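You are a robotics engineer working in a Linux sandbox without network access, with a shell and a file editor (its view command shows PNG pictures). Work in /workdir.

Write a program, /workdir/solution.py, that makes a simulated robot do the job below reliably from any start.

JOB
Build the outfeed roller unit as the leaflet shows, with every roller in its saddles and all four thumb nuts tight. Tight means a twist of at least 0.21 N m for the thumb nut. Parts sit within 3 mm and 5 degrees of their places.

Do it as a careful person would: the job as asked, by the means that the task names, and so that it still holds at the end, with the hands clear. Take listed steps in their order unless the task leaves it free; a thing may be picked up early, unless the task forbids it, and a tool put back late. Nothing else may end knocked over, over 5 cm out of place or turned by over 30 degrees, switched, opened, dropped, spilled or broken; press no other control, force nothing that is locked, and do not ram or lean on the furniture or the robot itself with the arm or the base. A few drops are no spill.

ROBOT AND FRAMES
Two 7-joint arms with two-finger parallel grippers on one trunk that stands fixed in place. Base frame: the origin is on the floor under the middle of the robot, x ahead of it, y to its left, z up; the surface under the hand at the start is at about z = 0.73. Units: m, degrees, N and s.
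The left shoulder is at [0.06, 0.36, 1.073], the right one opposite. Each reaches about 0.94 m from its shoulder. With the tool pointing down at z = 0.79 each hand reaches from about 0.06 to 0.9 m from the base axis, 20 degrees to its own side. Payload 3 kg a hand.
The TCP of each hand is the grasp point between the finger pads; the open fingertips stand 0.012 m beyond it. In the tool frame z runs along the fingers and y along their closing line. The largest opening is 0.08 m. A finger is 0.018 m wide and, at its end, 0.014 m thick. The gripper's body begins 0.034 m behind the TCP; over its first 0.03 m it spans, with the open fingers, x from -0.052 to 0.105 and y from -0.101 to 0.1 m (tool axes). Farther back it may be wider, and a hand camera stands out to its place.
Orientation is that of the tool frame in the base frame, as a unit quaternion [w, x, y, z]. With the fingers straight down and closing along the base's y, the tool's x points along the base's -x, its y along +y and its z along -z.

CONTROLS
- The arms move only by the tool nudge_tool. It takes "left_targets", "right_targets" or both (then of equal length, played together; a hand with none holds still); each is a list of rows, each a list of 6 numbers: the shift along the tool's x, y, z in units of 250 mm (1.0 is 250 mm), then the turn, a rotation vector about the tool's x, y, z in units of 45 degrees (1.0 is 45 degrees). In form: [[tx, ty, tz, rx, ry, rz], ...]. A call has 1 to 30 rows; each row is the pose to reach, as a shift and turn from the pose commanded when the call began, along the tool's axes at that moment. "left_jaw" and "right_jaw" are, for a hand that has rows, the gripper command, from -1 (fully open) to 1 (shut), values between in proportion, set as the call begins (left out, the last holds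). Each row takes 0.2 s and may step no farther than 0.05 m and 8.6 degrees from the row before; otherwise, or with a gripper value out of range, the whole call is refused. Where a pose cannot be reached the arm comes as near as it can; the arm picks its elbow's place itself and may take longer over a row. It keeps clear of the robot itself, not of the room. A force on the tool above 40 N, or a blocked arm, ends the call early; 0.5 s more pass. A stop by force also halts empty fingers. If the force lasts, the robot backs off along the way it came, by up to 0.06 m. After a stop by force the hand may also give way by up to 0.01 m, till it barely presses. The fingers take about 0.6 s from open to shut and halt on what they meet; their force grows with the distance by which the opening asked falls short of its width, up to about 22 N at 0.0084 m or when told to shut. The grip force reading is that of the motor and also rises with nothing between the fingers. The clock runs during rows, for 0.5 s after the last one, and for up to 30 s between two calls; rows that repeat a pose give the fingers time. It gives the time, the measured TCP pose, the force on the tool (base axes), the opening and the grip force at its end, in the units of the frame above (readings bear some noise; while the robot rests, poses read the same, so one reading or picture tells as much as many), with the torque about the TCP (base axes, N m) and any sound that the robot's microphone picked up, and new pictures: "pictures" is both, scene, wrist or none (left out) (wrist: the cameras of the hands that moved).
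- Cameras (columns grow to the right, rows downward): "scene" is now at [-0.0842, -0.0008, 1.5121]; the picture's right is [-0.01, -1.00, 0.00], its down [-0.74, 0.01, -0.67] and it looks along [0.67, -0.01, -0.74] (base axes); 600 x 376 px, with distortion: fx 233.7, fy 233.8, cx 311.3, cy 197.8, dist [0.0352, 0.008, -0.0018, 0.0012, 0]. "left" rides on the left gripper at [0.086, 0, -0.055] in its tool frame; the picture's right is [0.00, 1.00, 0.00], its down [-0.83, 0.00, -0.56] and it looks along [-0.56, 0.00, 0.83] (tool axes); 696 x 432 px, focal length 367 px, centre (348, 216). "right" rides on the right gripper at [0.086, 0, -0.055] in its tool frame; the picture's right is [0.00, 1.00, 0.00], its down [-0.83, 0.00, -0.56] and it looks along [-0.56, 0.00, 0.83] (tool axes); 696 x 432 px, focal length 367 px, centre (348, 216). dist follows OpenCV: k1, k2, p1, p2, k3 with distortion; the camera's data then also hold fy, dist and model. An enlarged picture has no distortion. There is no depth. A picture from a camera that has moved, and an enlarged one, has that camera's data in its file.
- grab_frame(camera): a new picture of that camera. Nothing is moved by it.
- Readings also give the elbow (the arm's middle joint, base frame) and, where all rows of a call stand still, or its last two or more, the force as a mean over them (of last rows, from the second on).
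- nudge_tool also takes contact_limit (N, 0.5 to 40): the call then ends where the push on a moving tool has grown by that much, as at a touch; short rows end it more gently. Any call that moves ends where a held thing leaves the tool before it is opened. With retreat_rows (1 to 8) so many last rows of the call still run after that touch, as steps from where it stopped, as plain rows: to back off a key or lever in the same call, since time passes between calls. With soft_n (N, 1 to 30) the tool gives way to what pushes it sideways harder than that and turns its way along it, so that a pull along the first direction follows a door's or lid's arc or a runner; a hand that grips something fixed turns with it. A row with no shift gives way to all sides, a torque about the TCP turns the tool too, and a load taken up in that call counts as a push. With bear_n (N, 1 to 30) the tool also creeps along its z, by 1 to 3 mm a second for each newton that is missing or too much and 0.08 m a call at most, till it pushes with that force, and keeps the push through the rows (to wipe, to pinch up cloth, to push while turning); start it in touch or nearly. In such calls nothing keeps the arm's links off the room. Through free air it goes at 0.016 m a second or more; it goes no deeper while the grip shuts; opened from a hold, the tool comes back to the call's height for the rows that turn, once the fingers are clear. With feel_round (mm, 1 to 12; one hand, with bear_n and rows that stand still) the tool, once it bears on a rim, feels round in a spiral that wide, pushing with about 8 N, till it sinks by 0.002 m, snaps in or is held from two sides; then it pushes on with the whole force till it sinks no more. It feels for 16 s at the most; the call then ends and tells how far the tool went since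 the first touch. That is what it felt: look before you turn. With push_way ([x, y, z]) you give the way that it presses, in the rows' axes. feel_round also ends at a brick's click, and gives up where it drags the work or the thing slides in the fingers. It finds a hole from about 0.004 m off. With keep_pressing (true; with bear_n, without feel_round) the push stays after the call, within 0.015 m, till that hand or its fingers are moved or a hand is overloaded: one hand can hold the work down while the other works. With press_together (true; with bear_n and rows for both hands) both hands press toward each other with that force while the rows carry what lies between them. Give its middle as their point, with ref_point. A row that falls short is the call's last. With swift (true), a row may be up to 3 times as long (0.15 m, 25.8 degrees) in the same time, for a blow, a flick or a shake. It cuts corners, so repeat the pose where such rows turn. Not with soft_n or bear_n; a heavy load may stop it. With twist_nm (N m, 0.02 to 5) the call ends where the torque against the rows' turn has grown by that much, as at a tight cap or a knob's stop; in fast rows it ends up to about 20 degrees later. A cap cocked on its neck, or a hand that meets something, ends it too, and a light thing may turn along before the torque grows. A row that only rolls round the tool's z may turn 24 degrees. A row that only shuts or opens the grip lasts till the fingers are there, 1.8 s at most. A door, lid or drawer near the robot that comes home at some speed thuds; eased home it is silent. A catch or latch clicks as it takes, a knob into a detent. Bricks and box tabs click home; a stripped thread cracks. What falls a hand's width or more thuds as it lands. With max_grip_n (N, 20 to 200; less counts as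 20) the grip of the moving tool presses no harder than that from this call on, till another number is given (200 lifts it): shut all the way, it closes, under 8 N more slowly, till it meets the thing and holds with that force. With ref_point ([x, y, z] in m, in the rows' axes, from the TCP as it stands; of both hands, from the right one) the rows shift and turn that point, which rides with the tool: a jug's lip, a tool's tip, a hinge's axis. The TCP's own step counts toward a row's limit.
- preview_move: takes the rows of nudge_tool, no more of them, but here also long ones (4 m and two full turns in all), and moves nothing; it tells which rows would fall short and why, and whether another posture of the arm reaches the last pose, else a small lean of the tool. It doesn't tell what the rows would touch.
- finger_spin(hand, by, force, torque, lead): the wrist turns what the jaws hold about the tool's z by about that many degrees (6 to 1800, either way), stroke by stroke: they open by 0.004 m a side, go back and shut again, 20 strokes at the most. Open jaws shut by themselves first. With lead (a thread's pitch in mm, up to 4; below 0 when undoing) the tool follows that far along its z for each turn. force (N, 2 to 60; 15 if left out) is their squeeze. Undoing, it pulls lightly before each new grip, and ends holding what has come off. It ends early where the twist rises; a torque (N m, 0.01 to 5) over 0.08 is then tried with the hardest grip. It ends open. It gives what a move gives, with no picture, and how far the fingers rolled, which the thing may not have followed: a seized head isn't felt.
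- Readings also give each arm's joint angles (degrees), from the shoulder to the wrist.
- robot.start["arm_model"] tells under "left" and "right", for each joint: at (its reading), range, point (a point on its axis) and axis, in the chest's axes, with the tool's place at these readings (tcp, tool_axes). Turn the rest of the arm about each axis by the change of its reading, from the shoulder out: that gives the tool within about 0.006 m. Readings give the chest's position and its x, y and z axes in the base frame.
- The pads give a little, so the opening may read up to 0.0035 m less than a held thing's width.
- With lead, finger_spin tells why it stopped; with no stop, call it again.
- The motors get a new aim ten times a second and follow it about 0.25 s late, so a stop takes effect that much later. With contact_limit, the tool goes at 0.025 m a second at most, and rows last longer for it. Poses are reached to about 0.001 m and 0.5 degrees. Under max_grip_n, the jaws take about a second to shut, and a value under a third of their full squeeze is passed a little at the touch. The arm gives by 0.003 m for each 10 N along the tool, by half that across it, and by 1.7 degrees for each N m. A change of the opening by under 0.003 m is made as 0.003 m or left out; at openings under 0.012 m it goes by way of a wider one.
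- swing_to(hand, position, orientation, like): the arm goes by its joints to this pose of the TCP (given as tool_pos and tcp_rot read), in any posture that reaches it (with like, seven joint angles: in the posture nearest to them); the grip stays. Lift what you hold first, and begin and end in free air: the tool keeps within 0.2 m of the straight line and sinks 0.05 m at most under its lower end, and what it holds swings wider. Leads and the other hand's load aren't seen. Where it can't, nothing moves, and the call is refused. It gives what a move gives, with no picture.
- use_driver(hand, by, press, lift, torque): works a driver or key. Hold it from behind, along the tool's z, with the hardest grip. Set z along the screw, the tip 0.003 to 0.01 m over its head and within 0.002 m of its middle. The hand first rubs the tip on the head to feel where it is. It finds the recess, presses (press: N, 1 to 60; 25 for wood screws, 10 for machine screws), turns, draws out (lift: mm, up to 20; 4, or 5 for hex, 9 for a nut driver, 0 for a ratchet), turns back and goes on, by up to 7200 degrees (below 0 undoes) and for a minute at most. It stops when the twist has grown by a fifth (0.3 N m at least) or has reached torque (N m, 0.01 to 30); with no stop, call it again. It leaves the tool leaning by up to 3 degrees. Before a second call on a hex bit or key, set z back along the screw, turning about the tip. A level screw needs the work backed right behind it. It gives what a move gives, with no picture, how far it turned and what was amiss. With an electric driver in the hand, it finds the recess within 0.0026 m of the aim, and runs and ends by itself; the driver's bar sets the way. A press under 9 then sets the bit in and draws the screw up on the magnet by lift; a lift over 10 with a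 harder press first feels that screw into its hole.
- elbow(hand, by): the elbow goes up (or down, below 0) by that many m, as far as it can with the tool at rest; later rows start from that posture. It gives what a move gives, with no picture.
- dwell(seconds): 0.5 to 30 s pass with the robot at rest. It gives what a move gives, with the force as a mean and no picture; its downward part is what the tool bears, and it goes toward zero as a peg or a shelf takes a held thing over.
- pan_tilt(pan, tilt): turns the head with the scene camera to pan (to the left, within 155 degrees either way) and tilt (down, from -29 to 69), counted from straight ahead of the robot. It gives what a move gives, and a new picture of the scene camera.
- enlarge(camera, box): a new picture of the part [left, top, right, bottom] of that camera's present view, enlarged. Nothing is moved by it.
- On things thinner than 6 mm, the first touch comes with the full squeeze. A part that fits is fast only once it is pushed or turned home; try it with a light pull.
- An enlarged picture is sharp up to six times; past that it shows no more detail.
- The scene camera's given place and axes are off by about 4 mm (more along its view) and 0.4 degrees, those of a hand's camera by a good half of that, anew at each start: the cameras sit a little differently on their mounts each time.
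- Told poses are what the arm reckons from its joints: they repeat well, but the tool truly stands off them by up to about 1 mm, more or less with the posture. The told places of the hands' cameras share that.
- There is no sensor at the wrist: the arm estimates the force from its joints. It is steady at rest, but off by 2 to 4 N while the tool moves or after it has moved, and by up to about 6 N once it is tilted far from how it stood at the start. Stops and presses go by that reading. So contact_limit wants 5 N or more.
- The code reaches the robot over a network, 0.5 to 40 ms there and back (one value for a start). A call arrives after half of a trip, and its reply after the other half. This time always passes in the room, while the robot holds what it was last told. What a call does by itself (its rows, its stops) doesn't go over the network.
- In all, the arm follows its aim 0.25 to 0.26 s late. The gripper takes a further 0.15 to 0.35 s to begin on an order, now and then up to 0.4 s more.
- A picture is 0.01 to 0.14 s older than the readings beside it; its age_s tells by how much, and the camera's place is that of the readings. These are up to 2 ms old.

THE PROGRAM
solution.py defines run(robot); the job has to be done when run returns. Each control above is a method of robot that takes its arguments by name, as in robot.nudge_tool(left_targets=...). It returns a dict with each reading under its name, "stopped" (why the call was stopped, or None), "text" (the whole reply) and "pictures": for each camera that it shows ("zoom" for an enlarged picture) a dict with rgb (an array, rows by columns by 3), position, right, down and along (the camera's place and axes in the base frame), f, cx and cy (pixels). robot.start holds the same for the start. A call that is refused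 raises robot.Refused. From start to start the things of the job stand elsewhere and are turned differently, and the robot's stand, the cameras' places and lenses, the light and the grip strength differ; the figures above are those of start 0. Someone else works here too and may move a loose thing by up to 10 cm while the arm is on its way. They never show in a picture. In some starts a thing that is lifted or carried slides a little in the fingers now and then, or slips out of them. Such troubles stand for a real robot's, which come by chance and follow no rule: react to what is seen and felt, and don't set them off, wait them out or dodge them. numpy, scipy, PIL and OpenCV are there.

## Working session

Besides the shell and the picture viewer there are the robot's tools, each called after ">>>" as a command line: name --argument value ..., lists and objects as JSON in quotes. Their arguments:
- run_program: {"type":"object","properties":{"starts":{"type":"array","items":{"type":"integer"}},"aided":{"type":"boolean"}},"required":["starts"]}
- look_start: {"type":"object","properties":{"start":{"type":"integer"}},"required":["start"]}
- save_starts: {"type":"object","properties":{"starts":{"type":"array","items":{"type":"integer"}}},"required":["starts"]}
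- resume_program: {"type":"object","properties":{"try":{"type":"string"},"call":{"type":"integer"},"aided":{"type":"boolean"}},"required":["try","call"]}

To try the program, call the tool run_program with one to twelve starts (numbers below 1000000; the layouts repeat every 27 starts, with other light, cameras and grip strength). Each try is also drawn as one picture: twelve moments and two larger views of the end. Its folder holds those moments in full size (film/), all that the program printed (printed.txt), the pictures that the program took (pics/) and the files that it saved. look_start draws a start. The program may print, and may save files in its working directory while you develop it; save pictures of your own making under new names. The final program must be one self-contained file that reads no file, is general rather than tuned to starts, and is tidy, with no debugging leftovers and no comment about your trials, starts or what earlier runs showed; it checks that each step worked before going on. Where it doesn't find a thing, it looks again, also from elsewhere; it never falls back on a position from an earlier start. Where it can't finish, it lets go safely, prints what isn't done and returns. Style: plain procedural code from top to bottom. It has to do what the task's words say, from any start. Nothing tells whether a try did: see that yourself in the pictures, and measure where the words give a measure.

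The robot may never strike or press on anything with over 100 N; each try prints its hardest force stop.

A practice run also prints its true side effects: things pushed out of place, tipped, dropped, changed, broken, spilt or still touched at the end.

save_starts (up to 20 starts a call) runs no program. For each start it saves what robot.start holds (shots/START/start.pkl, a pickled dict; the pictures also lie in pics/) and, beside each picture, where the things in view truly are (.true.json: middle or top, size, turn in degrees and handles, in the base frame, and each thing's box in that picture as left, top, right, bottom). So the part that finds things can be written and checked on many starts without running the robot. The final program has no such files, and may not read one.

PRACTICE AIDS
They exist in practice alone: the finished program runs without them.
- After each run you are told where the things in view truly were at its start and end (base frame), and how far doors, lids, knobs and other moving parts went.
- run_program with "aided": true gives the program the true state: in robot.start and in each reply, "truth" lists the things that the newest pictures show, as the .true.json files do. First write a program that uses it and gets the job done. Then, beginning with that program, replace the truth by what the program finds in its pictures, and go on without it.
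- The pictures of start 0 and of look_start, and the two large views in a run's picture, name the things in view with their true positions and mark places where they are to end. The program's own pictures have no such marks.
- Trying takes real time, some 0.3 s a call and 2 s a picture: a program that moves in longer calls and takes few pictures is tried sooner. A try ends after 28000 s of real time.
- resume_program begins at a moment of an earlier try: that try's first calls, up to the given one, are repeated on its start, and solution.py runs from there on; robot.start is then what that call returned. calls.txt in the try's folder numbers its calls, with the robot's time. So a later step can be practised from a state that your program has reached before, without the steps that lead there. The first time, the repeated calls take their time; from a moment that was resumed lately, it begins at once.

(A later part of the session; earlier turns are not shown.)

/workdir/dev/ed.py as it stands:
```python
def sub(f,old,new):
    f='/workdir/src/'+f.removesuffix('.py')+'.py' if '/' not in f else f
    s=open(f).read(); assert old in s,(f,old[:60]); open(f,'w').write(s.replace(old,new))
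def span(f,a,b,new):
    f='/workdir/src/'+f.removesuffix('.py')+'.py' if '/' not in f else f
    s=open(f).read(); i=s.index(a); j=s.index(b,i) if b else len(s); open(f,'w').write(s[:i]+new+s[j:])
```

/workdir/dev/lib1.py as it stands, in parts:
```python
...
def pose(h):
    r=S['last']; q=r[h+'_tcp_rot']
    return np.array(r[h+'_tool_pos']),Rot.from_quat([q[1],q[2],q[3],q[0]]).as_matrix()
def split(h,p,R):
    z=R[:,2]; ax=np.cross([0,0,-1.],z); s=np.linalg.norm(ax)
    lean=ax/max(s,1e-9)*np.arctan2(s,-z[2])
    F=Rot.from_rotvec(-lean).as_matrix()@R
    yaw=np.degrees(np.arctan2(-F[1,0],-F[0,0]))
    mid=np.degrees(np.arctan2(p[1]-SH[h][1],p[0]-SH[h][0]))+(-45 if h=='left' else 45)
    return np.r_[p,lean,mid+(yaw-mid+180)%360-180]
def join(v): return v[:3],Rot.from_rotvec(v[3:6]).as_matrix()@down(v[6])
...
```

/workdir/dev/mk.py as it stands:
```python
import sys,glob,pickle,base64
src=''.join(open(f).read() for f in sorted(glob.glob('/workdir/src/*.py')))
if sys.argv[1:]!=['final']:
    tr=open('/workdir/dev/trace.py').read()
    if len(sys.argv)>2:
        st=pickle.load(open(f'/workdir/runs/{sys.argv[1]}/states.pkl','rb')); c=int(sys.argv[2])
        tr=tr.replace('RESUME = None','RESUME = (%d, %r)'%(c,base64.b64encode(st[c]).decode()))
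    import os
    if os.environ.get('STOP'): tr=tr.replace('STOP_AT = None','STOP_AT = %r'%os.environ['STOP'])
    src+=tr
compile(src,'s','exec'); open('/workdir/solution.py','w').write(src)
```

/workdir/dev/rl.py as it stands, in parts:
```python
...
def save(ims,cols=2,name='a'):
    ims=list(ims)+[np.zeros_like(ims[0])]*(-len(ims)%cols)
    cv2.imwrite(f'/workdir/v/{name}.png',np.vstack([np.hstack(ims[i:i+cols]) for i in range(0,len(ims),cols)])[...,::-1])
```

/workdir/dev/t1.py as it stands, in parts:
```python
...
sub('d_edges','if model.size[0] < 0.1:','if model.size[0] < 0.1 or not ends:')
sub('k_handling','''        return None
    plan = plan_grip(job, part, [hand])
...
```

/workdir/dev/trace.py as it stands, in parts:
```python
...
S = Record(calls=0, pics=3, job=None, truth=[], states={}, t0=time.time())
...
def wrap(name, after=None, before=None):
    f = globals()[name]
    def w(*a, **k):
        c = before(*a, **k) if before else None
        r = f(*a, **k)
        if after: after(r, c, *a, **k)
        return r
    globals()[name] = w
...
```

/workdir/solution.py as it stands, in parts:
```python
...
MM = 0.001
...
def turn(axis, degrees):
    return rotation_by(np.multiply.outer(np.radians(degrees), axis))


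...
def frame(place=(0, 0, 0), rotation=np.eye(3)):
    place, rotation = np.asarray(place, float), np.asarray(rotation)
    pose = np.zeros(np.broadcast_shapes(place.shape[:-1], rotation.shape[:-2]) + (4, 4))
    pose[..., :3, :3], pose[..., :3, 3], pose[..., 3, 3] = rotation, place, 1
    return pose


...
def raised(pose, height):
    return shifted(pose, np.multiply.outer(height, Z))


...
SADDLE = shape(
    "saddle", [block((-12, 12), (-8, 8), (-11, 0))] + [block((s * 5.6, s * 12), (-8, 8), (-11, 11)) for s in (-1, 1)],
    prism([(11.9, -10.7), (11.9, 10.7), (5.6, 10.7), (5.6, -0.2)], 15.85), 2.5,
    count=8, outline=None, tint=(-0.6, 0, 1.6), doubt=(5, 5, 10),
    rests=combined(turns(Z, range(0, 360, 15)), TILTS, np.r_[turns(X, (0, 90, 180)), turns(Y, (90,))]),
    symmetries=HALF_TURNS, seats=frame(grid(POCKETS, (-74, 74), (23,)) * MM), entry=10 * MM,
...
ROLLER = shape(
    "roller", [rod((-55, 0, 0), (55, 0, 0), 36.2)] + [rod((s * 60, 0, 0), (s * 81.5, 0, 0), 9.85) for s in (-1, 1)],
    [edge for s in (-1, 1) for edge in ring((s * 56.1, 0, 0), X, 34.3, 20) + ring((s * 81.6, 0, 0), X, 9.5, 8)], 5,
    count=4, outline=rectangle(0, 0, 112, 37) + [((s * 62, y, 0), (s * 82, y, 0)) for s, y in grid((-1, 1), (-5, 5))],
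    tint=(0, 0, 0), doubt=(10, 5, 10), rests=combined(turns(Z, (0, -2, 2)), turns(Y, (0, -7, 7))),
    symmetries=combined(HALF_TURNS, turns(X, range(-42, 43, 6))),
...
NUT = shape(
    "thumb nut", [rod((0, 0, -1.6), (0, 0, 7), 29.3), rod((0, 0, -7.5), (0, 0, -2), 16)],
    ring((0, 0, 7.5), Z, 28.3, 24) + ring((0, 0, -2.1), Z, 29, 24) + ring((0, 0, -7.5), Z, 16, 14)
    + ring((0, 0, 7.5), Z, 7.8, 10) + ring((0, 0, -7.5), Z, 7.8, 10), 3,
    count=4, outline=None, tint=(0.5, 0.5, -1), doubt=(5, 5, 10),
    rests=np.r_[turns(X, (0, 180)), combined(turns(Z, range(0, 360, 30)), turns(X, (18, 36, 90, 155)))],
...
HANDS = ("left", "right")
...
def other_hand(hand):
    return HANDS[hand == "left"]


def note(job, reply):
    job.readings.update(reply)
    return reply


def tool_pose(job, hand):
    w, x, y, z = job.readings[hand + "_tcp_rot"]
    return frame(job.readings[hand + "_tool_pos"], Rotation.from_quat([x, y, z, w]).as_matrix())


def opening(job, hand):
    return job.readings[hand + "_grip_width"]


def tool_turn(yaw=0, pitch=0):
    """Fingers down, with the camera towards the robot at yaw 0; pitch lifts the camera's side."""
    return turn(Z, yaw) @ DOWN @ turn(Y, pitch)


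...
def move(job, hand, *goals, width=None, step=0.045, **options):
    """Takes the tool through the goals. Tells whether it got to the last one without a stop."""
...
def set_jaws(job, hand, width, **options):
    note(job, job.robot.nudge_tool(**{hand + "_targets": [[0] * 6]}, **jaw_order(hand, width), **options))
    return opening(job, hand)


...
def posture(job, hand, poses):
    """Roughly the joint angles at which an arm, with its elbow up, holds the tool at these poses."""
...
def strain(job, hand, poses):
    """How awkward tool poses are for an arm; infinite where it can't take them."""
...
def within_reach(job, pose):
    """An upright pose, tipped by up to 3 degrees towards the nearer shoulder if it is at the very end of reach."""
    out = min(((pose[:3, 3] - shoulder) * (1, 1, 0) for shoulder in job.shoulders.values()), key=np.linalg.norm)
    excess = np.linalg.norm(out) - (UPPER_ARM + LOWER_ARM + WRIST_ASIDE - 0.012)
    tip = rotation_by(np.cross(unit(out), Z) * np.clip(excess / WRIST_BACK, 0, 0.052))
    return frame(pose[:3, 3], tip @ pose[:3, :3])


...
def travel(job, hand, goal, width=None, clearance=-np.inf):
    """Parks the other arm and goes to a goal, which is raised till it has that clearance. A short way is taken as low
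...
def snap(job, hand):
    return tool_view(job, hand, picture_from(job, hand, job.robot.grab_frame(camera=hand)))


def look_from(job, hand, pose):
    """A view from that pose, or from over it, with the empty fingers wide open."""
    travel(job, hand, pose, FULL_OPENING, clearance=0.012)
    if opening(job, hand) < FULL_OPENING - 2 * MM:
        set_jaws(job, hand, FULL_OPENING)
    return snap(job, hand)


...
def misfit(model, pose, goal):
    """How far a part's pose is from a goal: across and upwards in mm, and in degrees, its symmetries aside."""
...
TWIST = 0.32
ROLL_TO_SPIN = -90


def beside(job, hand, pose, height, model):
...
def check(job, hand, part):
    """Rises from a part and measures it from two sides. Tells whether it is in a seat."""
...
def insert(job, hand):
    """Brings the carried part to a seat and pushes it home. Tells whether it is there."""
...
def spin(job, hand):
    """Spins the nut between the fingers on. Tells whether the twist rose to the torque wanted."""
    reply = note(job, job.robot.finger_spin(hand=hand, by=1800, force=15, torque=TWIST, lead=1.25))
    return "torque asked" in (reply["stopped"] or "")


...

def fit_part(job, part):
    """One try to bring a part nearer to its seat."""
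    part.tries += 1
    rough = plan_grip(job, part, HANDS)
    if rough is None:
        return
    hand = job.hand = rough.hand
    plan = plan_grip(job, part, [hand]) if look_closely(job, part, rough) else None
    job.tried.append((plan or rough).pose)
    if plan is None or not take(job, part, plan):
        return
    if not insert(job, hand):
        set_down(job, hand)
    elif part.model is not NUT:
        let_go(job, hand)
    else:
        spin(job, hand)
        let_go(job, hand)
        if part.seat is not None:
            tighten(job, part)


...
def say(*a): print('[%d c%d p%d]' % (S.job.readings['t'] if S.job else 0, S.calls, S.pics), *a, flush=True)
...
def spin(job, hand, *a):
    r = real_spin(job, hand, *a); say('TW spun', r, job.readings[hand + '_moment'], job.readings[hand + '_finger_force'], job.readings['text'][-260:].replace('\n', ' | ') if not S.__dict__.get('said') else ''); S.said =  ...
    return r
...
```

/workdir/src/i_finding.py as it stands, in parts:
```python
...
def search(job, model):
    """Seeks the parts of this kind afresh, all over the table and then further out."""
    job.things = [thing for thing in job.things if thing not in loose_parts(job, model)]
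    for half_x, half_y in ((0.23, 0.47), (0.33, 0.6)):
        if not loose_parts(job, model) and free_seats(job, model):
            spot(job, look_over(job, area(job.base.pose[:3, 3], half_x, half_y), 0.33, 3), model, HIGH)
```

```bash
cd /workdir; for s in 55 56; do echo == $s; grep -E "TW|  spin " runs/031_start$s/printed.txt | sed -E 's/^\[[^]]*\] +//' | cut -c1-330; done
```

```text
== 55
spin 1060.0 7
TW spun False [0.01, 0.02, -0.1] 0.1  angles: [-25.4, -40.5, -0.1, 158.8, -0.6, 61.9, -25.5] | right_elbow: [-0.0692, -0.2991, 1.3668] | chest position: [0.0001, -0.0, 1.0731] | chest axes: [[1.0, 0.0, 0.0], [0.0, 1.0, 0.0], [0.0, 0.0, 1.0]] | head pan, tilt: [0.0, 40.1] | fingers rolled: 1060.0 | strokes: 7
spin 1030.0 7
TW spun False [-0.19, -0.15, 0.01] 0.0 
spin 779.0 7
TW spun True [0.06, -0.03, -0.07] 0.0 
TW tight True seat 2
TW free+ left 0.01 0.16 0.14 yaw None grip 0.0 base []
TW free- left 0.01 0.04 -0.04 yaw None grip 0.0 base []
TW shut left -0.03 yaw None grip 27.3 base []
TW grip+ left 0.10 0.06 -0.05 0.00 0.07 0.01 0.04 0.03 yaw None grip 26.9 base []
TW grip+ left -0.03 0.02 -0.05 -0.04 -0.03 0.23 yaw None grip 26.5 base []
TW open left 0.08 yaw None grip 0.1 base []
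TW grip- left -0.16 -0.05 -0.13 -0.11 -0.09 -0.10 0.04 0.06 yaw None grip 26.8 base []
TW grip- left 0.15 0.03 0.08 0.02 0.02 -0.11 -0.05 -0.01 yaw None grip 26.7 base []
spin 1100.0 7
TW spun False [0.19, 0.31, 0.0] 0.1 
spin 1120.0 7
TW spun False [0.4, 0.28, 0.0] 0.0 
spin 940.0 6
TW spun False [0.18, 0.19, -0.14] 0.0 
spin 309.0 7
TW spun True [0.23, 0.21, -0.06] 0.1 
TW tight True seat 0
TW free+ right -0.02 -0.06 0.01 yaw None grip 0.1 base []
TW free- right -0.06 -0.02 0.03 yaw None grip 0.0 base []
TW shut right 0.13 yaw None grip 27.0 base []
TW grip+ right 0.20 0.17 0.16 0.12 0.07 0.10 0.08 0.15 yaw None grip 26.5 base []
TW grip+ right 0.09 -0.06 -0.12 -0.14 -0.17 -0.19 yaw None grip 27.3 base []
TW open right -0.08 yaw None grip 0.0 base []
TW grip- right -0.35 -0.35 -0.36 -0.35 -0.32 -0.32 -0.19 -0.18 yaw None grip 26.7 base []
TW grip- right -0.15 -0.18 -0.12 -0.07 -0.08 -0.03 -0.05 0.00 yaw None grip 27.4 base []
spin 1080.0 7
TW spun False [0.28, 0.41, -0.03] 0.1 
spin 1130.0 7
TW spun False [0.26, 0.35, -0.08] 0.0 
spin 324.0 4
TW spun True [0.14, 0.21, -0.02] 0.1 
TW tight True seat 1
TW free+ right 0.03 0.09 0.05 yaw None grip 0.1 base []
TW free- right 0.01 0.01 -0.01 yaw None grip 0.0 base []
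TW shut right 0.04 yaw None grip 27.2 base []
TW grip+ right 0.17 0.33 0.07 0.15 0.11 0.20 0.22 0.20 yaw None grip 27.5 base []
TW grip+ right 0.20 0.29 0.31 0.25 0.21 0.09 yaw None grip 27.6 base []
TW open right 0.04 yaw None grip 0.1 base []
TW grip- right -0.02 -0.19 -0.20 -0.01 -0.02 -0.02 0.00 -0.04 yaw None grip 27.1 base []
TW grip- right 0.08 0.16 0.31 0.10 -0.11 -0.24 -0.22 -0.25 yaw None grip 27.3 base []
spin 1100.0 7
TW spun False [0.25, 0.4, -0.05] 0.0 
spin 1110.0 7
TW spun False [0.22, 0.31, 0.05] 0.0 
spin 930.0 6
TW spun False [0.27, 0.36, -0.05] 0.2 
spin 123.0 4
TW spun True [0.26, 0.34, 0.07] 0.1 
TW tight True seat 3
TW free+ right 0.06 0.06 0.06 yaw None grip 0.0 base []
TW free- right 0.05 -0.03 -0.09 yaw None grip 0.0 base []
TW shut right 0.08 yaw None grip 27.5 base []
TW grip+ right 0.15 0.16 0.17 0.16 0.21 0.20 0.20 0.25 yaw None grip 26.8 base []
TW grip+ right 0.24 0.18 0.07 0.03 0.03 0.08 yaw None grip 26.7 base []
TW open right 0.08 yaw None grip 0.1 base []
TW grip- right -0.13 -0.08 -0.16 -0.11 -0.03 -0.04 0.01 -0.03 yaw None grip 26.9 base []
TW grip- right -0.02 -0.09 -0.05 -0.08 0.00 -0.04 -0.10 0.05 yaw None grip 27.0 base []
== 56
spin 980.0 6
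TW spun False [0.22, -0.13, 0.51] 0.1  angles: [43.5, 38.7, -17.7, 104.1, 15.6, 38.3, 117.3] | right_elbow: [0.2651, -0.1999, 1.2701] | chest position: [-0.0001, 0.0002, 1.073] | chest axes: [[1.0, 0.0, 0.0], [0.0, 1.0, 0.0], [0.0, 0.0, 1.0]] | head pan, tilt: [-0.1, 40.0] | fingers rolled: 980.0 | strokes: 6
spin 1120.0 7
TW spun False [0.04, 0.05, 0.23] 0.0 
spin 193.0 3
TW spun True [-0.2, 0.03, 0.2] 0.0 
TW tight True seat 1
TW free+ right 0.40 0.35 0.35 yaw None grip 0.1 base []
TW free- right 0.36 0.41 0.30 yaw None grip 0.1 base []
TW shut right 0.31 yaw None grip 22.5 base []
TW grip+ right 0.50 0.48 0.37 0.56 0.43 0.46 0.46 0.43 yaw None grip 22.6 base []
TW grip+ right 0.63 0.35 0.26 0.21 0.40 0.28 yaw None grip 23.2 base []
TW open right 0.37 yaw None grip 0.0 base []
TW grip- right 0.13 0.08 0.09 0.00 -0.05 -0.05 -0.01 0.12 yaw None grip 23.1 base []
TW grip- right 0.12 -0.11 0.23 0.21 0.27 0.02 0.20 0.28 yaw None grip 23.0 base []
spin 1050.0 7
TW spun False [-0.14, -0.01, 0.13] 0.0 
spin 1010.0 7
TW spun False [0.21, 0.04, -0.13] 0.0 
spin 219.0 4
TW spun True [-0.14, 0.03, -0.14] 0.1 
TW tight True seat 2
TW free+ left -0.02 0.10 0.06 yaw None grip 0.1 base []
TW free- left 0.06 0.02 0.00 yaw None grip 0.1 base []
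TW shut left -0.02 yaw None grip 23.2 base []
TW grip+ left -0.07 -0.26 -0.12 0.15 0.38 0.33 0.40 0.26 yaw None grip 22.9 base []
TW grip+ left 0.42 0.25 0.20 0.15 0.33 0.09 yaw None grip 23.1 base []
TW open left -0.11 yaw None grip 0.0 base []
TW grip- left -0.20 -0.19 -0.12 -0.19 -0.04 0.01 -0.01 0.13 yaw None grip 23.3 base []
TW grip- left 0.02 0.04 -0.24 -0.25 -0.11 -0.35 -0.19 -0.18 yaw None grip 23.2 base []
spin 990.0 7
TW spun False [0.16, -0.12, 0.45] 0.1 
spin 1090.0 7
TW spun False [0.08, -0.13, 0.29] 0.1 
spin 1090.0 7
TW spun False [0.09, -0.07, 0.4] 0.1 
spin 406.0 6
TW spun True [0.17, 0.07, 0.55] 0.1 
TW tight True seat 0
TW free+ right 0.57 0.36 0.37 yaw None grip 0.0 base []
TW free- right 0.38 0.42 0.26 yaw None grip 0.1 base []
TW shut right 0.44 yaw None grip 23.1 base []
TW grip+ right 0.38 0.39 0.46 0.57 0.58 0.47 0.60 0.50 yaw None grip 23.2 base []
TW grip+ right 0.65 0.45 0.35 0.28 0.08 0.41 yaw None grip 23.2 base []
TW open right 0.44 yaw None grip 0.1 base []
TW grip- right 0.13 0.01 -0.01 0.10 0.13 0.16 0.08 0.14 yaw None grip 23.3 base []
TW grip- right -0.03 0.04 0.11 0.14 0.27 0.26 0.26 0.32 yaw None grip 23.6 base []
spin 1040.0 7
TW spun False [-0.05, 0.07, 0.1] 0.0 
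spin 1030.0 7
TW spun False [-0.06, 0.26, 0.04] 0.1 
spin 837.0 8
TW spun True [-0.06, 0.22, 0.04] 0.0 
TW tight True seat 3
TW free+ left 0.12 -0.03 0.03 yaw None grip 0.1 base []
TW free- left 0.08 0.05 0.04 yaw None grip 0.0 base []
TW shut left -0.04 yaw None grip 22.9 base []
TW grip+ left 0.03 0.00 -0.01 -0.11 -0.16 -0.21 -0.03 0.05 yaw None grip 23.2 base []
TW grip+ left 0.39 0.51 0.23 0.11 0.35 0.20 yaw None grip 23.1 base []
TW open left -0.07 yaw None grip 0.0 base []
TW grip- left -0.02 -0.11 -0.06 0.07 -0.02 0.11 0.28 0.08 yaw None grip 22.8 base []
TW grip- left -0.01 -0.24 -0.06 -0.30 -0.02 -0.24 -0.11 -0.27 yaw None grip 23.4 base []
```

```bash
cd /workdir; cat > dev/h_twist.py <<'E'

real_fit_all = fit_all
def fit_all(job, model):
    if model is NUT: job.robot.pan_tilt(pan=140, tilt=-20)
    return model in (SADDLE, ROLLER) or real_fit_all(job, model)
real_tighten = tighten
def tighten(job, nut):
    real_tighten(job, nut)
    poses = within_reach(job, frame(nut.pose[:3, 3])) @ frame(9.8 * MM * Z, tool_turn(np.arange(0, 360, 15)))
    hand = job.hand
    goal = poses[np.argmin(abs(posture(job, hand, poses)[:, 6] - ROLL_TO_SPIN))]
    snap(job, other_hand(hand))
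    look_from(job, hand, raised(goal, .04))
    if not travel(job, hand, raised(goal, 0.025), 0.044) or not move(job, hand, goal, contact_limit=8): return
    def yaw():
        T = [t for t in job.readings.get('truth', []) if 'nut' in t['name'] and np.linalg.norm(nut.pose[:3, 3] - t['centre']) < .012]
        return T[0]['yaw'] if T else None
    def sweep(tag, steps):
        out, ys = [], [yaw()]
        for s in steps:
            note(job, job.robot.nudge_tool(**{hand + '_targets': [[0, 0, 0, 0, 0, s / 45]] * 3}))
            out.append(job.readings[hand + '_moment'][2]); ys.append(yaw())
        say('TW', tag, hand, out, ys, job.readings[hand + '_finger_force'], [t['yaw'] for t in job.readings.get('truth', []) if 'base' in t['name']])
    say('TW tight', nut.tight, 'seat', nut.seat, [t['name'] for t in job.readings.get('truth', [])])
    sweep('free+', [4] * 20); sweep('free-', [-4] * 20)
    set_jaws(job, hand, 0); sweep('grip+', [4] * 20)
    sweep('grip-', [-4] * 20)
    sweep('grip+', [4] * 20)
    set_jaws(job, hand, 0.044); move(job, hand, raised(tool_pose(job, hand), 0.04))
    nut.tight = True
E
python3 dev/mk.py; cat dev/h_twist.py >> solution.py
```

```text
(no output)
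```

>>> run_program --starts '[55,56]' --aided true

```text
start 55: the program ran to its end; ended at 2260 s after 1062 calls; force stops 0; side effects: none; picture: runs/032_start55/film.png
truly, at the start (base frame, m): side rail middle [0.431, 0.06, 0.756], turned -90.0 degrees; keeper strip middle [0.56, -0.252, 0.753], turned 0.0 degrees; side rail middle [0.705, 0.06, 0.756], turned -90.0 degrees; keeper strip middle [0.56, -0.307, 0.753], turned 0.0 degrees; nylon saddle middle [0.433, -0.116, 0.75], turned 122.0 degrees; nylon saddle middle [0.357, -0.138, 0.738], turned 133.0 degrees; nylon saddle middle [0.735, -0.242, 0.75], turned -149.0 degrees; nylon saddle middle [0.351, -0.015, 0.742], turned 92.0 degrees; nylon saddle middle [0.425, -0.19, 0.75], turned -13.0 degrees; nylon saddle middle [0.599, -0.212, 0.75], turned 87.0 degrees; nylon saddle middle [0.571, -0.133, 0.75], turned -93.0 degrees; nylon saddle middle [0.767, 0.058, 0.738], turned 73.0 degrees; steel roller middle [0.435, 0.341, 0.759], turned 0.0 degrees; steel roller middle [0.505, 0.341, 0.759], turned 0.0 degrees; steel roller middle [0.575, 0.341, 0.759], turned 0.0 degrees; steel roller middle [0.708, 0.331, 0.757], turned 24.0 degrees
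truly, at the end (base frame, m): side rail middle [0.487, 0.067, 0.774], turned -93.0 degrees; keeper strip middle [0.634, 0.061, 0.795], turned 88.0 degrees; side rail middle [0.634, 0.061, 0.774], turned -92.0 degrees; keeper strip middle [0.487, 0.066, 0.795], turned 88.0 degrees; nylon saddle middle [0.433, -0.116, 0.75], turned 122.0 degrees; nylon saddle middle [0.735, -0.242, 0.75], turned -149.0 degrees; nylon saddle middle [0.425, -0.19, 0.75], turned -14.0 degrees; nylon saddle middle [0.599, -0.212, 0.75], turned 86.0 degrees; nylon saddle middle [0.571, -0.133, 0.75], turned -93.0 degrees; nylon saddle middle [0.767, 0.058, 0.738], turned 73.0 degrees; steel roller middle [0.435, 0.341, 0.759], turned 0.0 degrees; steel roller middle [0.505, 0.341, 0.759], turned 0.0 degrees; steel roller middle [0.575, 0.341, 0.759], turned 0.0 degrees; steel roller middle [0.708, 0.331, 0.757], turned 24.0 degrees; thumb nut middle [0.64, 0.188, 0.807], turned -115.0 degrees; thumb nut middle [0.492, 0.195, 0.807], turned -122.0 degrees

start 56: the program ran to its end; ended at 1830 s after 993 calls; force stops 0; side effects: none; picture: runs/032_start56/film.png
truly, at the start (base frame, m): side rail middle [0.581, 0.06, 0.756], turned -90.0 degrees; keeper strip middle [0.71, -0.252, 0.753], turned 0.0 degrees; side rail middle [0.855, 0.06, 0.756], turned -90.0 degrees; keeper strip middle [0.71, -0.307, 0.753], turned 0.0 degrees; nylon saddle middle [0.517, 0.103, 0.745], turned 23.0 degrees; nylon saddle middle [0.521, -0.296, 0.746], turned 135.0 degrees; nylon saddle middle [0.888, -0.229, 0.75], turned 128.0 degrees; nylon saddle middle [0.536, 0.003, 0.75], turned -112.0 degrees; nylon saddle middle [0.518, -0.111, 0.745], turned 0.0 degrees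; nylon saddle middle [0.675, -0.158, 0.75], turned -172.0 degrees; nylon saddle middle [0.501, -0.047, 0.738], turned -100.0 degrees; nylon saddle middle [0.913, -0.178, 0.738], turned 72.0 degrees; steel roller middle [0.585, 0.341, 0.759], turned 0.0 degrees; steel roller middle [0.655, 0.341, 0.759], turned 0.0 degrees; steel roller middle [0.725, 0.341, 0.759], turned 0.0 degrees; steel roller middle [0.83, 0.326, 0.757], turned -169.0 degrees
truly, at the end (base frame, m): side rail middle [0.79, 0.056, 0.774], turned -90.0 degrees; keeper strip middle [0.642, 0.056, 0.795], turned 90.0 degrees; side rail middle [0.643, 0.056, 0.774], turned -90.0 degrees; keeper strip middle [0.79, 0.055, 0.795], turned 90.0 degrees; nylon saddle middle [0.514, 0.104, 0.745], turned 23.0 degrees; nylon saddle middle [0.517, -0.296, 0.745], turned 132.0 degrees; nylon saddle middle [0.888, -0.229, 0.75], turned 128.0 degrees; nylon saddle middle [0.536, 0.003, 0.75], turned -112.0 degrees; nylon saddle middle [0.516, -0.111, 0.745], turned 0.0 degrees; nylon saddle middle [0.675, -0.158, 0.75], turned -172.0 degrees; nylon saddle middle [0.501, -0.047, 0.738], turned -100.0 degrees; steel roller middle [0.725, 0.341, 0.759], turned 0.0 degrees; steel roller middle [0.83, 0.326, 0.757], turned -169.0 degrees; thumb nut middle [0.79, -0.073, 0.807], turned -149.0 degrees; thumb nut middle [0.642, 0.184, 0.807], turned 5.0 degrees; thumb nut middle [0.642, -0.072, 0.807], turned -9.0 degrees
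```

```bash
cd /workdir; cat > dev/tw.py <<'E'
import sys,re,ast,numpy as np
from PIL import Image, ImageDraw
sets=[]
for run in sys.argv[1:]:
    spins=[]
    for l in open(f'/workdir/runs/{run}/printed.txt'):
        m=re.search(r'  spin ([\d.]+) (\d+)',l)
        if m: spins.append('%d/%s'%(float(m[1]),m[2]))
        if 'TW tight' in l: sets.append((run+' '+' '.join(spins)+l.split('TW tight')[1][:14],[])); spins=[]
        m=re.search(r'TW (\S+) (left|right) (\[.*?\]) (\[.*?\]) (\S+) (\[.*\])',l)
        if m: sets[-1][1].append((m[1],m[2],np.array(eval(m[3])),eval(m[4]),m[5],m[6]))
im=Image.new('RGB',(1400,260*((len(sets)+1)//2)),'white'); d=ImageDraw.Draw(im)
for i,(name,sw) in enumerate(sets):
    x0,y0=700*(i%2)+20,260*(i//2)+140; d.text((x0,y0-135),name+(' '+sw[0][1] if sw else ''),fill='black')
    for v in (-.4,-.2,0,.2,.4): d.line([(x0,y0-v*250),(x0+660,y0-v*250)],fill='lightgray')
    if not sw: continue
    b=np.mean(np.r_[sw[0][2],sw[1][2]]); print(name,sw[0][1])
    for (tag,h,m,ys,f,base),col in zip(sw,['gray','black','red','blue','orange']):
        a=np.arange(1,21)*4 if tag[-1]=='+' else 80-np.arange(1,21)*4
        d.line([(x0+8*p,y0-(q-b)*250) for p,q in zip(a,m)],fill=col,width=2)
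        y=np.degrees(np.unwrap(np.radians([v if v is not None else np.nan for v in ys]),period=np.pi*2))
        if tag[0]=='g': print(' ',tag,'mean %.2f'%(m-sw[0 if tag[-1]=='+' else 1][2]).mean(),np.round(y[0]-y).astype(int).tolist() if np.isfinite(y).all() else ys,f,base)
im.save('/workdir/v/a.png')
E
./py dev/tw.py 032_start55 032_start56
```

```text
032_start55 1070/7 1030/7 1030/7 597/8 True seat 1 [ left
  grip+ mean 0.13 [0, 0, 0, 0, 0, 0, 1, 2, 3, 3, 3, 3, 3, 3, 3, 3, 3, 3, 3, 4, 4] 26.8 []
  grip- mean 0.02 [0, 0, -1, -1, -1, -1, -4, -8, -12, -16, -20, -25, -29, -33, -36, -40, -45, -49, -53, -57, -61] 27.2 []
  grip+ mean 0.09 [0, 4, 8, 12, 16, 20, 24, 28, 32, 36, 40, 44, 47, 51, 54, 57, 60, 60, 60, 60, 60] 27.3 []
032_start55 1070/7 1110/7 509/5 True seat 3 [ right
  grip+ mean 0.06 [0, 0, 0, 1, 1, 1, 2, 2, 2, 2, 2, 2, 2, 2, 2, 2, 2, 2, 2, 2, 2] 27.4 []
  grip- mean -0.01 [0, -3, -8, -12, -16, -20, -24, -28, -32, -36, -40, -44, -48, -52, -56, -60, -64, -68, -72, -76, -80] 27.1 []
  grip+ mean 0.03 [0, 3, 7, 12, 15, 19, 23, 27, 31, 35, 39, 43, 47, 51, 55, 59, 63, 66, 70, 73, 76] 27.1 []
032_start55 1020/7 1120/7 261/4 True seat 0 [ right
  grip+ mean 0.07 [0, 0, 0, 0, 1, 3, 4, 4, 4, 4, 4, 4, 4, 4, 4, 4, 5, 5, 5, 5, 5] 27.1 []
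  grip- mean -0.10 [0, 0, -1, -1, -1, -1, -1, -1, -5, -9, -13, -17, -21, -25, -29, -33, -37, -41, -45, -49, -53] 27.3 []
  grip+ mean 0.02 [0, 4, 8, 11, 16, 19, 24, 27, 31, 35, 39, 42, 46, 49, 51, 51, 52, 52, 52, 52, 52] 27.0 []
032_start55 1050/7 1030/7 573/8 1030/7 850/6 732/7 True seat 2 [ left
  grip+ mean 0.07 [0, 0, 0, 0, 0, 0, 0, 0, 0, 0, 0, 0, 0, 0, 1, 1, 1, 1, 1, 1, 1] 27.1 []
  grip- mean -0.14 [0, 0, -1, -1, -1, -1, -1, -1, -1, -4, -8, -12, -16, -20, -24, -28, -33, -36, -41, -44, -49] 27.3 []
  grip+ mean 0.05 [0, 5, 9, 12, 16, 20, 24, 28, 31, 35, 38, 41, 44, 45, 45, 45, 45, 45, 45, 45, 45] 27.1 []
032_start56 1100/7 1128/8 263/4 True seat 1 [ right
  grip+ mean 0.07 [0, 0, 0, 0, 0, 0, 1, 1, 1, 1, 1, 1, 1, 1, 1, 1, 2, 2, 2, 2, 2] 23.2 []
  grip- mean -0.06 [0, 0, 0, 0, 0, 0, -1, -4, -8, -12, -17, -20, -25, -29, -33, -37, -41, -45, -49, -53, -57] 22.9 []
  grip+ mean 0.12 [0, 4, 8, 12, 16, 20, 24, 28, 32, 36, 40, 44, 47, 50, 53, 56, 56, 57, 57, 57, 57] 22.8 []
032_start56 970/6 1090/7 756/7 True seat 0 [ right
  grip+ mean 0.11 [0, 0, 1, 1, 1, 1, 1, 1, 1, 1, 1, 2, 2, 2, 2, 2, 2, 2, 2, 2, 2] 22.5 []
  grip- mean -0.08 [0, 0, -2, -6, -11, -14, -19, -23, -27, -31, -35, -39, -42, -47, -51, -55, -59, -63, -67, -71, -75] 23.3 []
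  grip+ mean 0.08 [0, 4, 8, 12, 16, 20, 24, 28, 32, 36, 40, 44, 48, 52, 56, 59, 63, 67, 70, 73, 74] 22.9 []
032_start56 1060/7 1030/7 265/5 True seat 3 [ left
  grip+ mean 0.08 [None, None, None, None, None, None, None, None, None, None, None, None, None, None, None, None, None, None, None, None, None] 23.3 []
  grip- mean -0.02 [None, None, None, None, None, None, None, None, None, None, None, None, None, None, None, None, None, None, None, None, None] 22.9 []
  grip+ mean 0.02 [None, None, None, None, None, None, None, None, None, None, None, None, None, None, None, None, None, None, None, None, None] 22.7 []
032_start56 1080/7 1010/7 104/5 True seat 2 [ left
  grip+ mean 0.08 [None, None, None, None, None, None, None, None, None, None, None, None, None, None, None, None, None, None, None, None, None] 21.2 []
  grip- mean -0.03 [None, None, None, None, None, None, None, None, None, None, None, None, None, None, None, None, None, None, None, None, None] 21.0 []
  grip+ mean 0.10 [None, None, None, None, None, None, None, None, None, None, None, None, None, None, None, None, None, None, None, None, None] 21.8 []
```

View /workdir/v/a.png

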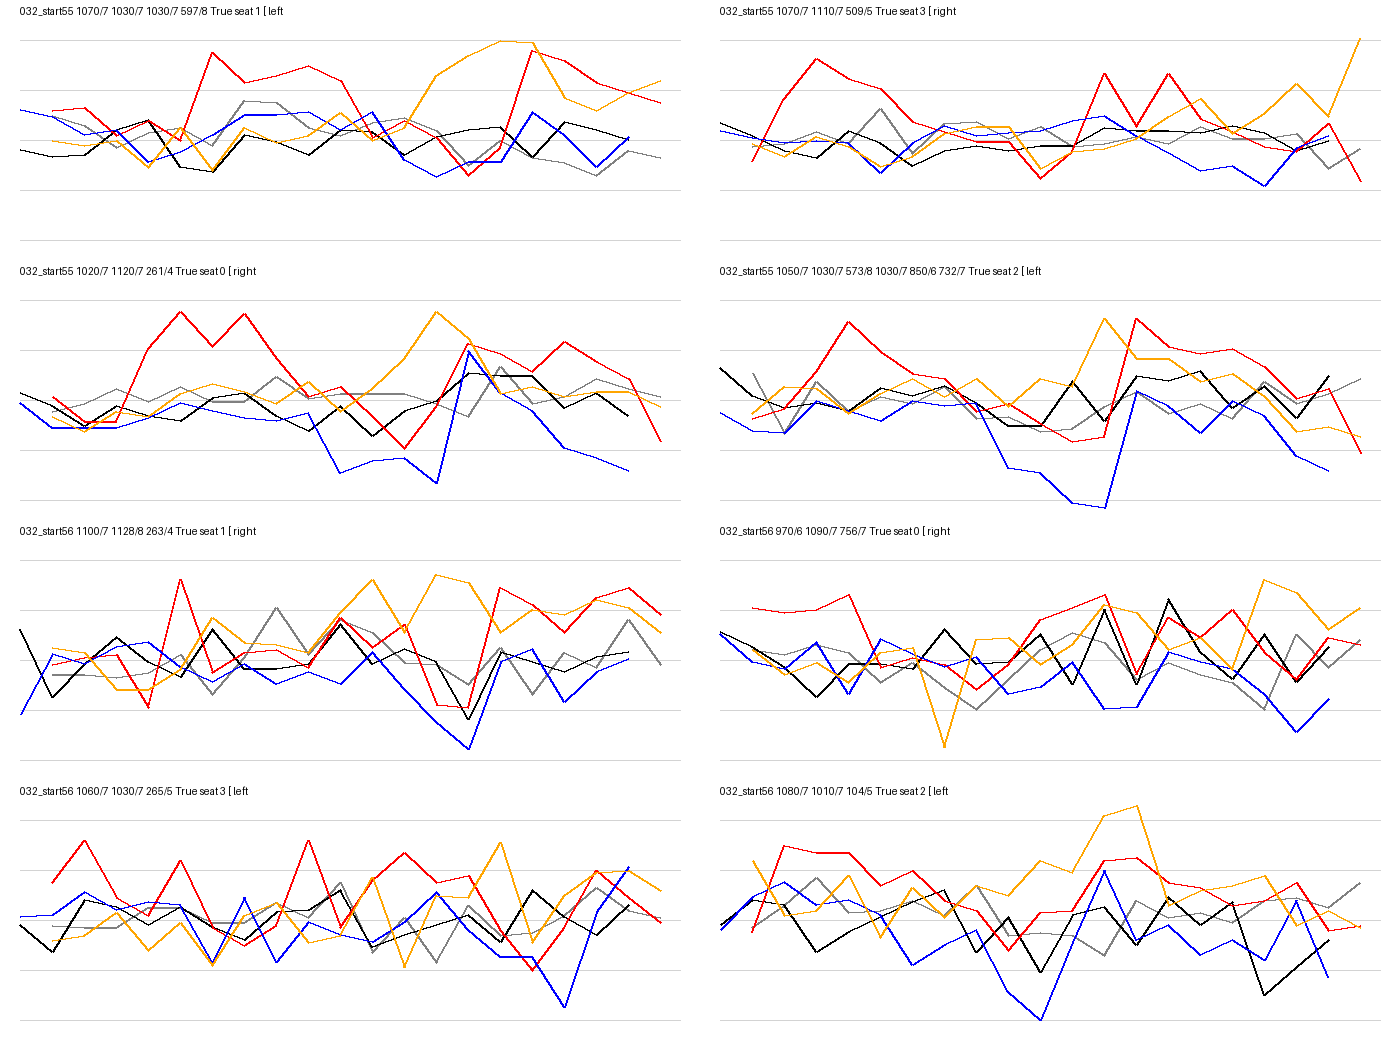

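```bash
cd /workdir; cat > /tmp/e.py <<'E'
import sys; sys.path.insert(0,'/workdir/dev')
from ed import *
span('k_handling','def tighten(job, nut):','def fit_part','''def reach_for(job, nut):
    """Puts the open fingers of the handier hand round a nut on its stud. Tells whether they got there."""
    poses = within_reach(job, frame(nut.pose[:3, 3])) @ frame(9.8 * MM * Z, tool_turn(np.arange(0, 360, 15)))
    hand = job.hand = min(HANDS, key=lambda hand: strain(job, hand, poses).min() + (hand != job.hand))
    goal = poses[np.argmin(abs(posture(job, hand, poses)[:, 6] - ROLL_TO_SPIN))]
    return travel(job, hand, raised(goal, 0.025), ROUND_NUT) and move(job, hand, goal, contact_limit=8)


def stands_fast(job, hand):
    """Gives a nut a last stroke with the hardest grip, as the twist is read only roughly. Tells whether the nut
    stood fast, so that its ridges pushed the fingers apart."""
    set_jaws(job, hand, 0)
    widths = []
    for _ in range(6):
        move(job, hand, tool_pose(job, hand) @ frame(rotation=turn(Z, 15)))
        widths.append(opening(job, hand))
    set_jaws(job, hand, ROUND_NUT)
    return np.ptp(widths) > 0.6 * MM


def tighten(job, nut):
    """Goes on spinning a nut, taking it anew each time, till it is seen to be down and felt to be tight."""
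    for attempt in range(6):
        if not reach_for(job, nut):
            continue
        resisted = spin(job, job.hand)
        if not check(job, job.hand, nut):
            return
        down = misfit(NUT, nut.pose, job.base.pose @ NUT.seats[nut.seat])[1] < 3.5
        if down and (resisted or attempt > 1) and reach_for(job, nut):
            nut.tight = stands_fast(job, job.hand)
            if not check(job, job.hand, nut) or nut.tight:
                return


''')
sub('k_handling','ROLL_TO_SPIN = -90\n','ROLL_TO_SPIN = -90\nROUND_NUT = 0.044\n')
E
python3 /tmp/e.py
cat >> dev/trace.py <<'E'
def b_fast(job, h): S.widths = []
wrap('move', lambda r, c, job, h, *a, **k: getattr(S, 'widths', []).append((round(opening(job, h) * 1e3, 1), job.readings[h + '_moment'][2])))
wrap('stands_fast', lambda r, c, job, h: say('   fast', r, [w for w, m in S.widths], [m for w, m in S.widths], job.readings[h + '_joint angles'][6]), b_fast)
E
cat > dev/h_twist.py <<'E'

real_fit_all = fit_all
def fit_all(job, model):
    return model in (SADDLE, ROLLER) or real_fit_all(job, model)
real_tighten = tighten
def tighten(job, nut):
    if reach_for(job, nut): stands_fast(job, job.hand); check(job, job.hand, nut)
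    real_tighten(job, nut)
    if reach_for(job, nut): stands_fast(job, job.hand); check(job, job.hand, nut)
E
python3 dev/mk.py; cat dev/h_twist.py >> solution.py
```

```text
(no output)
```

>>> run_program --starts '[55,56,81,87]' --aided true

```text
start 55: the program ran to its end; ended at 1762 s after 768 calls; force stops 0; side effects: none; picture: runs/033_start55/film.png
truly, at the start (base frame, m): side rail middle [0.431, 0.06, 0.756], turned -90.0 degrees; keeper strip middle [0.56, -0.252, 0.753], turned 0.0 degrees; side rail middle [0.705, 0.06, 0.756], turned -90.0 degrees; keeper strip middle [0.56, -0.307, 0.753], turned 0.0 degrees; nylon saddle middle [0.433, -0.116, 0.75], turned 122.0 degrees; nylon saddle middle [0.357, -0.138, 0.738], turned 133.0 degrees; nylon saddle middle [0.735, -0.242, 0.75], turned -149.0 degrees; nylon saddle middle [0.351, -0.015, 0.742], turned 92.0 degrees; nylon saddle middle [0.425, -0.19, 0.75], turned -13.0 degrees; nylon saddle middle [0.599, -0.212, 0.75], turned 87.0 degrees; nylon saddle middle [0.571, -0.133, 0.75], turned -93.0 degrees; nylon saddle middle [0.767, 0.058, 0.738], turned 73.0 degrees; steel roller middle [0.435, 0.341, 0.759], turned 0.0 degrees; steel roller middle [0.505, 0.341, 0.759], turned 0.0 degrees; steel roller middle [0.575, 0.341, 0.759], turned 0.0 degrees; steel roller middle [0.708, 0.331, 0.757], turned 24.0 degrees
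truly, at the end (base frame, m): side rail middle [0.637, 0.057, 0.774], turned -93.0 degrees; keeper strip middle [0.638, 0.057, 0.795], turned 87.0 degrees; side rail middle [0.489, 0.064, 0.774], turned -93.0 degrees; keeper strip middle [0.489, 0.064, 0.795], turned 87.0 degrees; nylon saddle middle [0.433, -0.116, 0.75], turned 122.0 degrees; nylon saddle middle [0.357, -0.138, 0.738], turned 133.0 degrees; nylon saddle middle [0.735, -0.242, 0.75], turned -149.0 degrees; nylon saddle middle [0.351, -0.015, 0.742], turned 92.0 degrees; nylon saddle middle [0.425, -0.19, 0.75], turned -13.0 degrees; nylon saddle middle [0.599, -0.212, 0.75], turned 87.0 degrees; nylon saddle middle [0.571, -0.133, 0.75], turned -93.0 degrees; nylon saddle middle [0.767, 0.058, 0.738], turned 73.0 degrees; steel roller middle [0.435, 0.341, 0.759], turned 0.0 degrees; steel roller middle [0.505, 0.341, 0.759], turned 0.0 degrees; steel roller middle [0.575, 0.341, 0.759], turned 0.0 degrees; steel roller middle [0.708, 0.331, 0.757], turned 24.0 degrees

start 56: the program ran to its end; ended at 1784 s after 773 calls; force stops 0; side effects: none; picture: runs/033_start56/film.png
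truly, at the start (base frame, m): side rail middle [0.581, 0.06, 0.756], turned -90.0 degrees; keeper strip middle [0.71, -0.252, 0.753], turned 0.0 degrees; side rail middle [0.855, 0.06, 0.756], turned -90.0 degrees; keeper strip middle [0.71, -0.307, 0.753], turned 0.0 degrees; nylon saddle middle [0.517, 0.103, 0.745], turned 23.0 degrees; nylon saddle middle [0.521, -0.296, 0.746], turned 135.0 degrees; nylon saddle middle [0.888, -0.229, 0.75], turned 128.0 degrees; nylon saddle middle [0.536, 0.003, 0.75], turned -112.0 degrees; nylon saddle middle [0.518, -0.111, 0.745], turned 0.0 degrees; nylon saddle middle [0.675, -0.158, 0.75], turned -172.0 degrees; nylon saddle middle [0.501, -0.047, 0.738], turned -100.0 degrees; nylon saddle middle [0.913, -0.178, 0.738], turned 72.0 degrees; steel roller middle [0.585, 0.341, 0.759], turned 0.0 degrees; steel roller middle [0.655, 0.341, 0.759], turned 0.0 degrees; steel roller middle [0.725, 0.341, 0.759], turned 0.0 degrees; steel roller middle [0.83, 0.326, 0.757], turned -169.0 degrees
truly, at the end (base frame, m): side rail middle [0.639, 0.061, 0.774], turned -92.0 degrees; keeper strip middle [0.639, 0.06, 0.795], turned 88.0 degrees; side rail middle [0.786, 0.055, 0.774], turned 88.0 degrees; keeper strip middle [0.786, 0.055, 0.795], turned 88.0 degrees; nylon saddle middle [0.514, 0.104, 0.745], turned 23.0 degrees; nylon saddle middle [0.518, -0.296, 0.745], turned 132.0 degrees; nylon saddle middle [0.888, -0.229, 0.75], turned 128.0 degrees; nylon saddle middle [0.536, 0.003, 0.75], turned -112.0 degrees; nylon saddle middle [0.516, -0.111, 0.745], turned 0.0 degrees; nylon saddle middle [0.675, -0.158, 0.75], turned -172.0 degrees; nylon saddle middle [0.501, -0.047, 0.738], turned -100.0 degrees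; nylon saddle middle [0.913, -0.178, 0.738], turned 72.0 degrees; steel roller middle [0.585, 0.341, 0.759], turned 0.0 degrees; steel roller middle [0.655, 0.341, 0.759], turned 0.0 degrees; steel roller middle [0.725, 0.341, 0.759], turned 0.0 degrees; steel roller middle [0.83, 0.326, 0.757], turned -169.0 degrees

start 81: the program ran to its end; ended at 1293 s after 628 calls; force stops 0; side effects: none; picture: runs/033_start81/film.png
truly, at the start (base frame, m): side rail middle [0.531, 0.06, 0.756], turned -90.0 degrees; keeper strip middle [0.66, -0.252, 0.753], turned 0.0 degrees; side rail middle [0.805, 0.06, 0.756], turned -90.0 degrees; keeper strip middle [0.66, -0.307, 0.753], turned 0.0 degrees; nylon saddle middle [0.462, -0.239, 0.741], turned 62.0 degrees; nylon saddle middle [0.502, -0.153, 0.75], turned -85.0 degrees; nylon saddle middle [0.486, 0.129, 0.75], turned 84.0 degrees; nylon saddle middle [0.693, -0.354, 0.741], turned -169.0 degrees; nylon saddle middle [0.482, -0.04, 0.75], turned 102.0 degrees; nylon saddle middle [0.854, 0.052, 0.741], turned 93.0 degrees; nylon saddle middle [0.766, -0.179, 0.75], turned 81.0 degrees; nylon saddle middle [0.599, -0.181, 0.75], turned 25.0 degrees; steel roller middle [0.535, 0.341, 0.759], turned 0.0 degrees; steel roller middle [0.605, 0.341, 0.759], turned 0.0 degrees; steel roller middle [0.675, 0.341, 0.759], turned 0.0 degrees; steel roller middle [0.83, 0.37, 0.757], turned -77.0 degrees
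truly, at the end (base frame, m): side rail middle [0.592, 0.063, 0.774], turned -91.0 degrees; keeper strip middle [0.74, 0.061, 0.795], turned 89.0 degrees; side rail middle [0.739, 0.061, 0.774], turned -91.0 degrees; keeper strip middle [0.592, 0.064, 0.795], turned 89.0 degrees; nylon saddle middle [0.462, -0.239, 0.741], turned 62.0 degrees; nylon saddle middle [0.502, -0.153, 0.75], turned -85.0 degrees; nylon saddle middle [0.486, 0.129, 0.75], turned 84.0 degrees; nylon saddle middle [0.693, -0.354, 0.741], turned -169.0 degrees; nylon saddle middle [0.482, -0.04, 0.75], turned 102.0 degrees; nylon saddle middle [0.854, 0.052, 0.741], turned 93.0 degrees; nylon saddle middle [0.766, -0.179, 0.75], turned 81.0 degrees; nylon saddle middle [0.599, -0.181, 0.75], turned 25.0 degrees; steel roller middle [0.535, 0.341, 0.759], turned 0.0 degrees; steel roller middle [0.605, 0.341, 0.759], turned 0.0 degrees; steel roller middle [0.675, 0.341, 0.759], turned 0.0 degrees; steel roller middle [0.83, 0.37, 0.757], turned -77.0 degrees

start 87: the program ran to its end; ended at 1503 s after 663 calls; force stops 0; side effects: none; picture: runs/033_start87/film.png
truly, at the start (base frame, m): side rail middle [0.481, 0.11, 0.756], turned -90.0 degrees; keeper strip middle [0.61, -0.202, 0.753], turned 0.0 degrees; side rail middle [0.755, 0.11, 0.756], turned -90.0 degrees; keeper strip middle [0.61, -0.257, 0.753], turned 0.0 degrees; nylon saddle middle [0.48, -0.123, 0.75], turned -94.0 degrees; nylon saddle middle [0.434, 0.007, 0.75], turned -73.0 degrees; nylon saddle middle [0.789, -0.111, 0.75], turned 15.0 degrees; nylon saddle middle [0.652, -0.142, 0.75], turned -84.0 degrees; nylon saddle middle [0.802, 0.131, 0.745], turned -7.0 degrees;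 nylon saddle middle [0.419, -0.151, 0.745], turned -9.0 degrees; nylon saddle middle [0.602, -0.071, 0.75], turned 98.0 degrees; nylon saddle middle [0.555, -0.309, 0.738], turned 176.0 degrees; steel roller middle [0.485, 0.391, 0.759], turned 0.0 degrees; steel roller middle [0.555, 0.391, 0.759], turned 0.0 degrees; steel roller middle [0.625, 0.391, 0.759], turned 0.0 degrees; steel roller middle [0.774, 0.435, 0.757], turned -14.0 degrees
truly, at the end (base frame, m): side rail middle [0.694, 0.111, 0.774], turned -90.0 degrees; keeper strip middle [0.547, 0.11, 0.795], turned -89.0 degrees; side rail middle [0.547, 0.11, 0.774], turned -89.0 degrees; keeper strip middle [0.695, 0.11, 0.795], turned 90.0 degrees; nylon saddle middle [0.53, -0.148, 0.75], turned -104.0 degrees; nylon saddle middle [0.434, 0.007, 0.75], turned -73.0 degrees; nylon saddle middle [0.789, -0.111, 0.75], turned 15.0 degrees; nylon saddle middle [0.652, -0.142, 0.75], turned -84.0 degrees; nylon saddle middle [0.803, 0.131, 0.745], turned -4.0 degrees; nylon saddle middle [0.418, -0.151, 0.745], turned -7.0 degrees; nylon saddle middle [0.602, -0.071, 0.75], turned 98.0 degrees; nylon saddle middle [0.555, -0.309, 0.738], turned 176.0 degrees; steel roller middle [0.485, 0.391, 0.759], turned 0.0 degrees; steel roller middle [0.555, 0.391, 0.759], turned 0.0 degrees; steel roller middle [0.625, 0.391, 0.759], turned 0.0 degrees; steel roller middle [0.774, 0.435, 0.757], turned -14.0 degrees
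```

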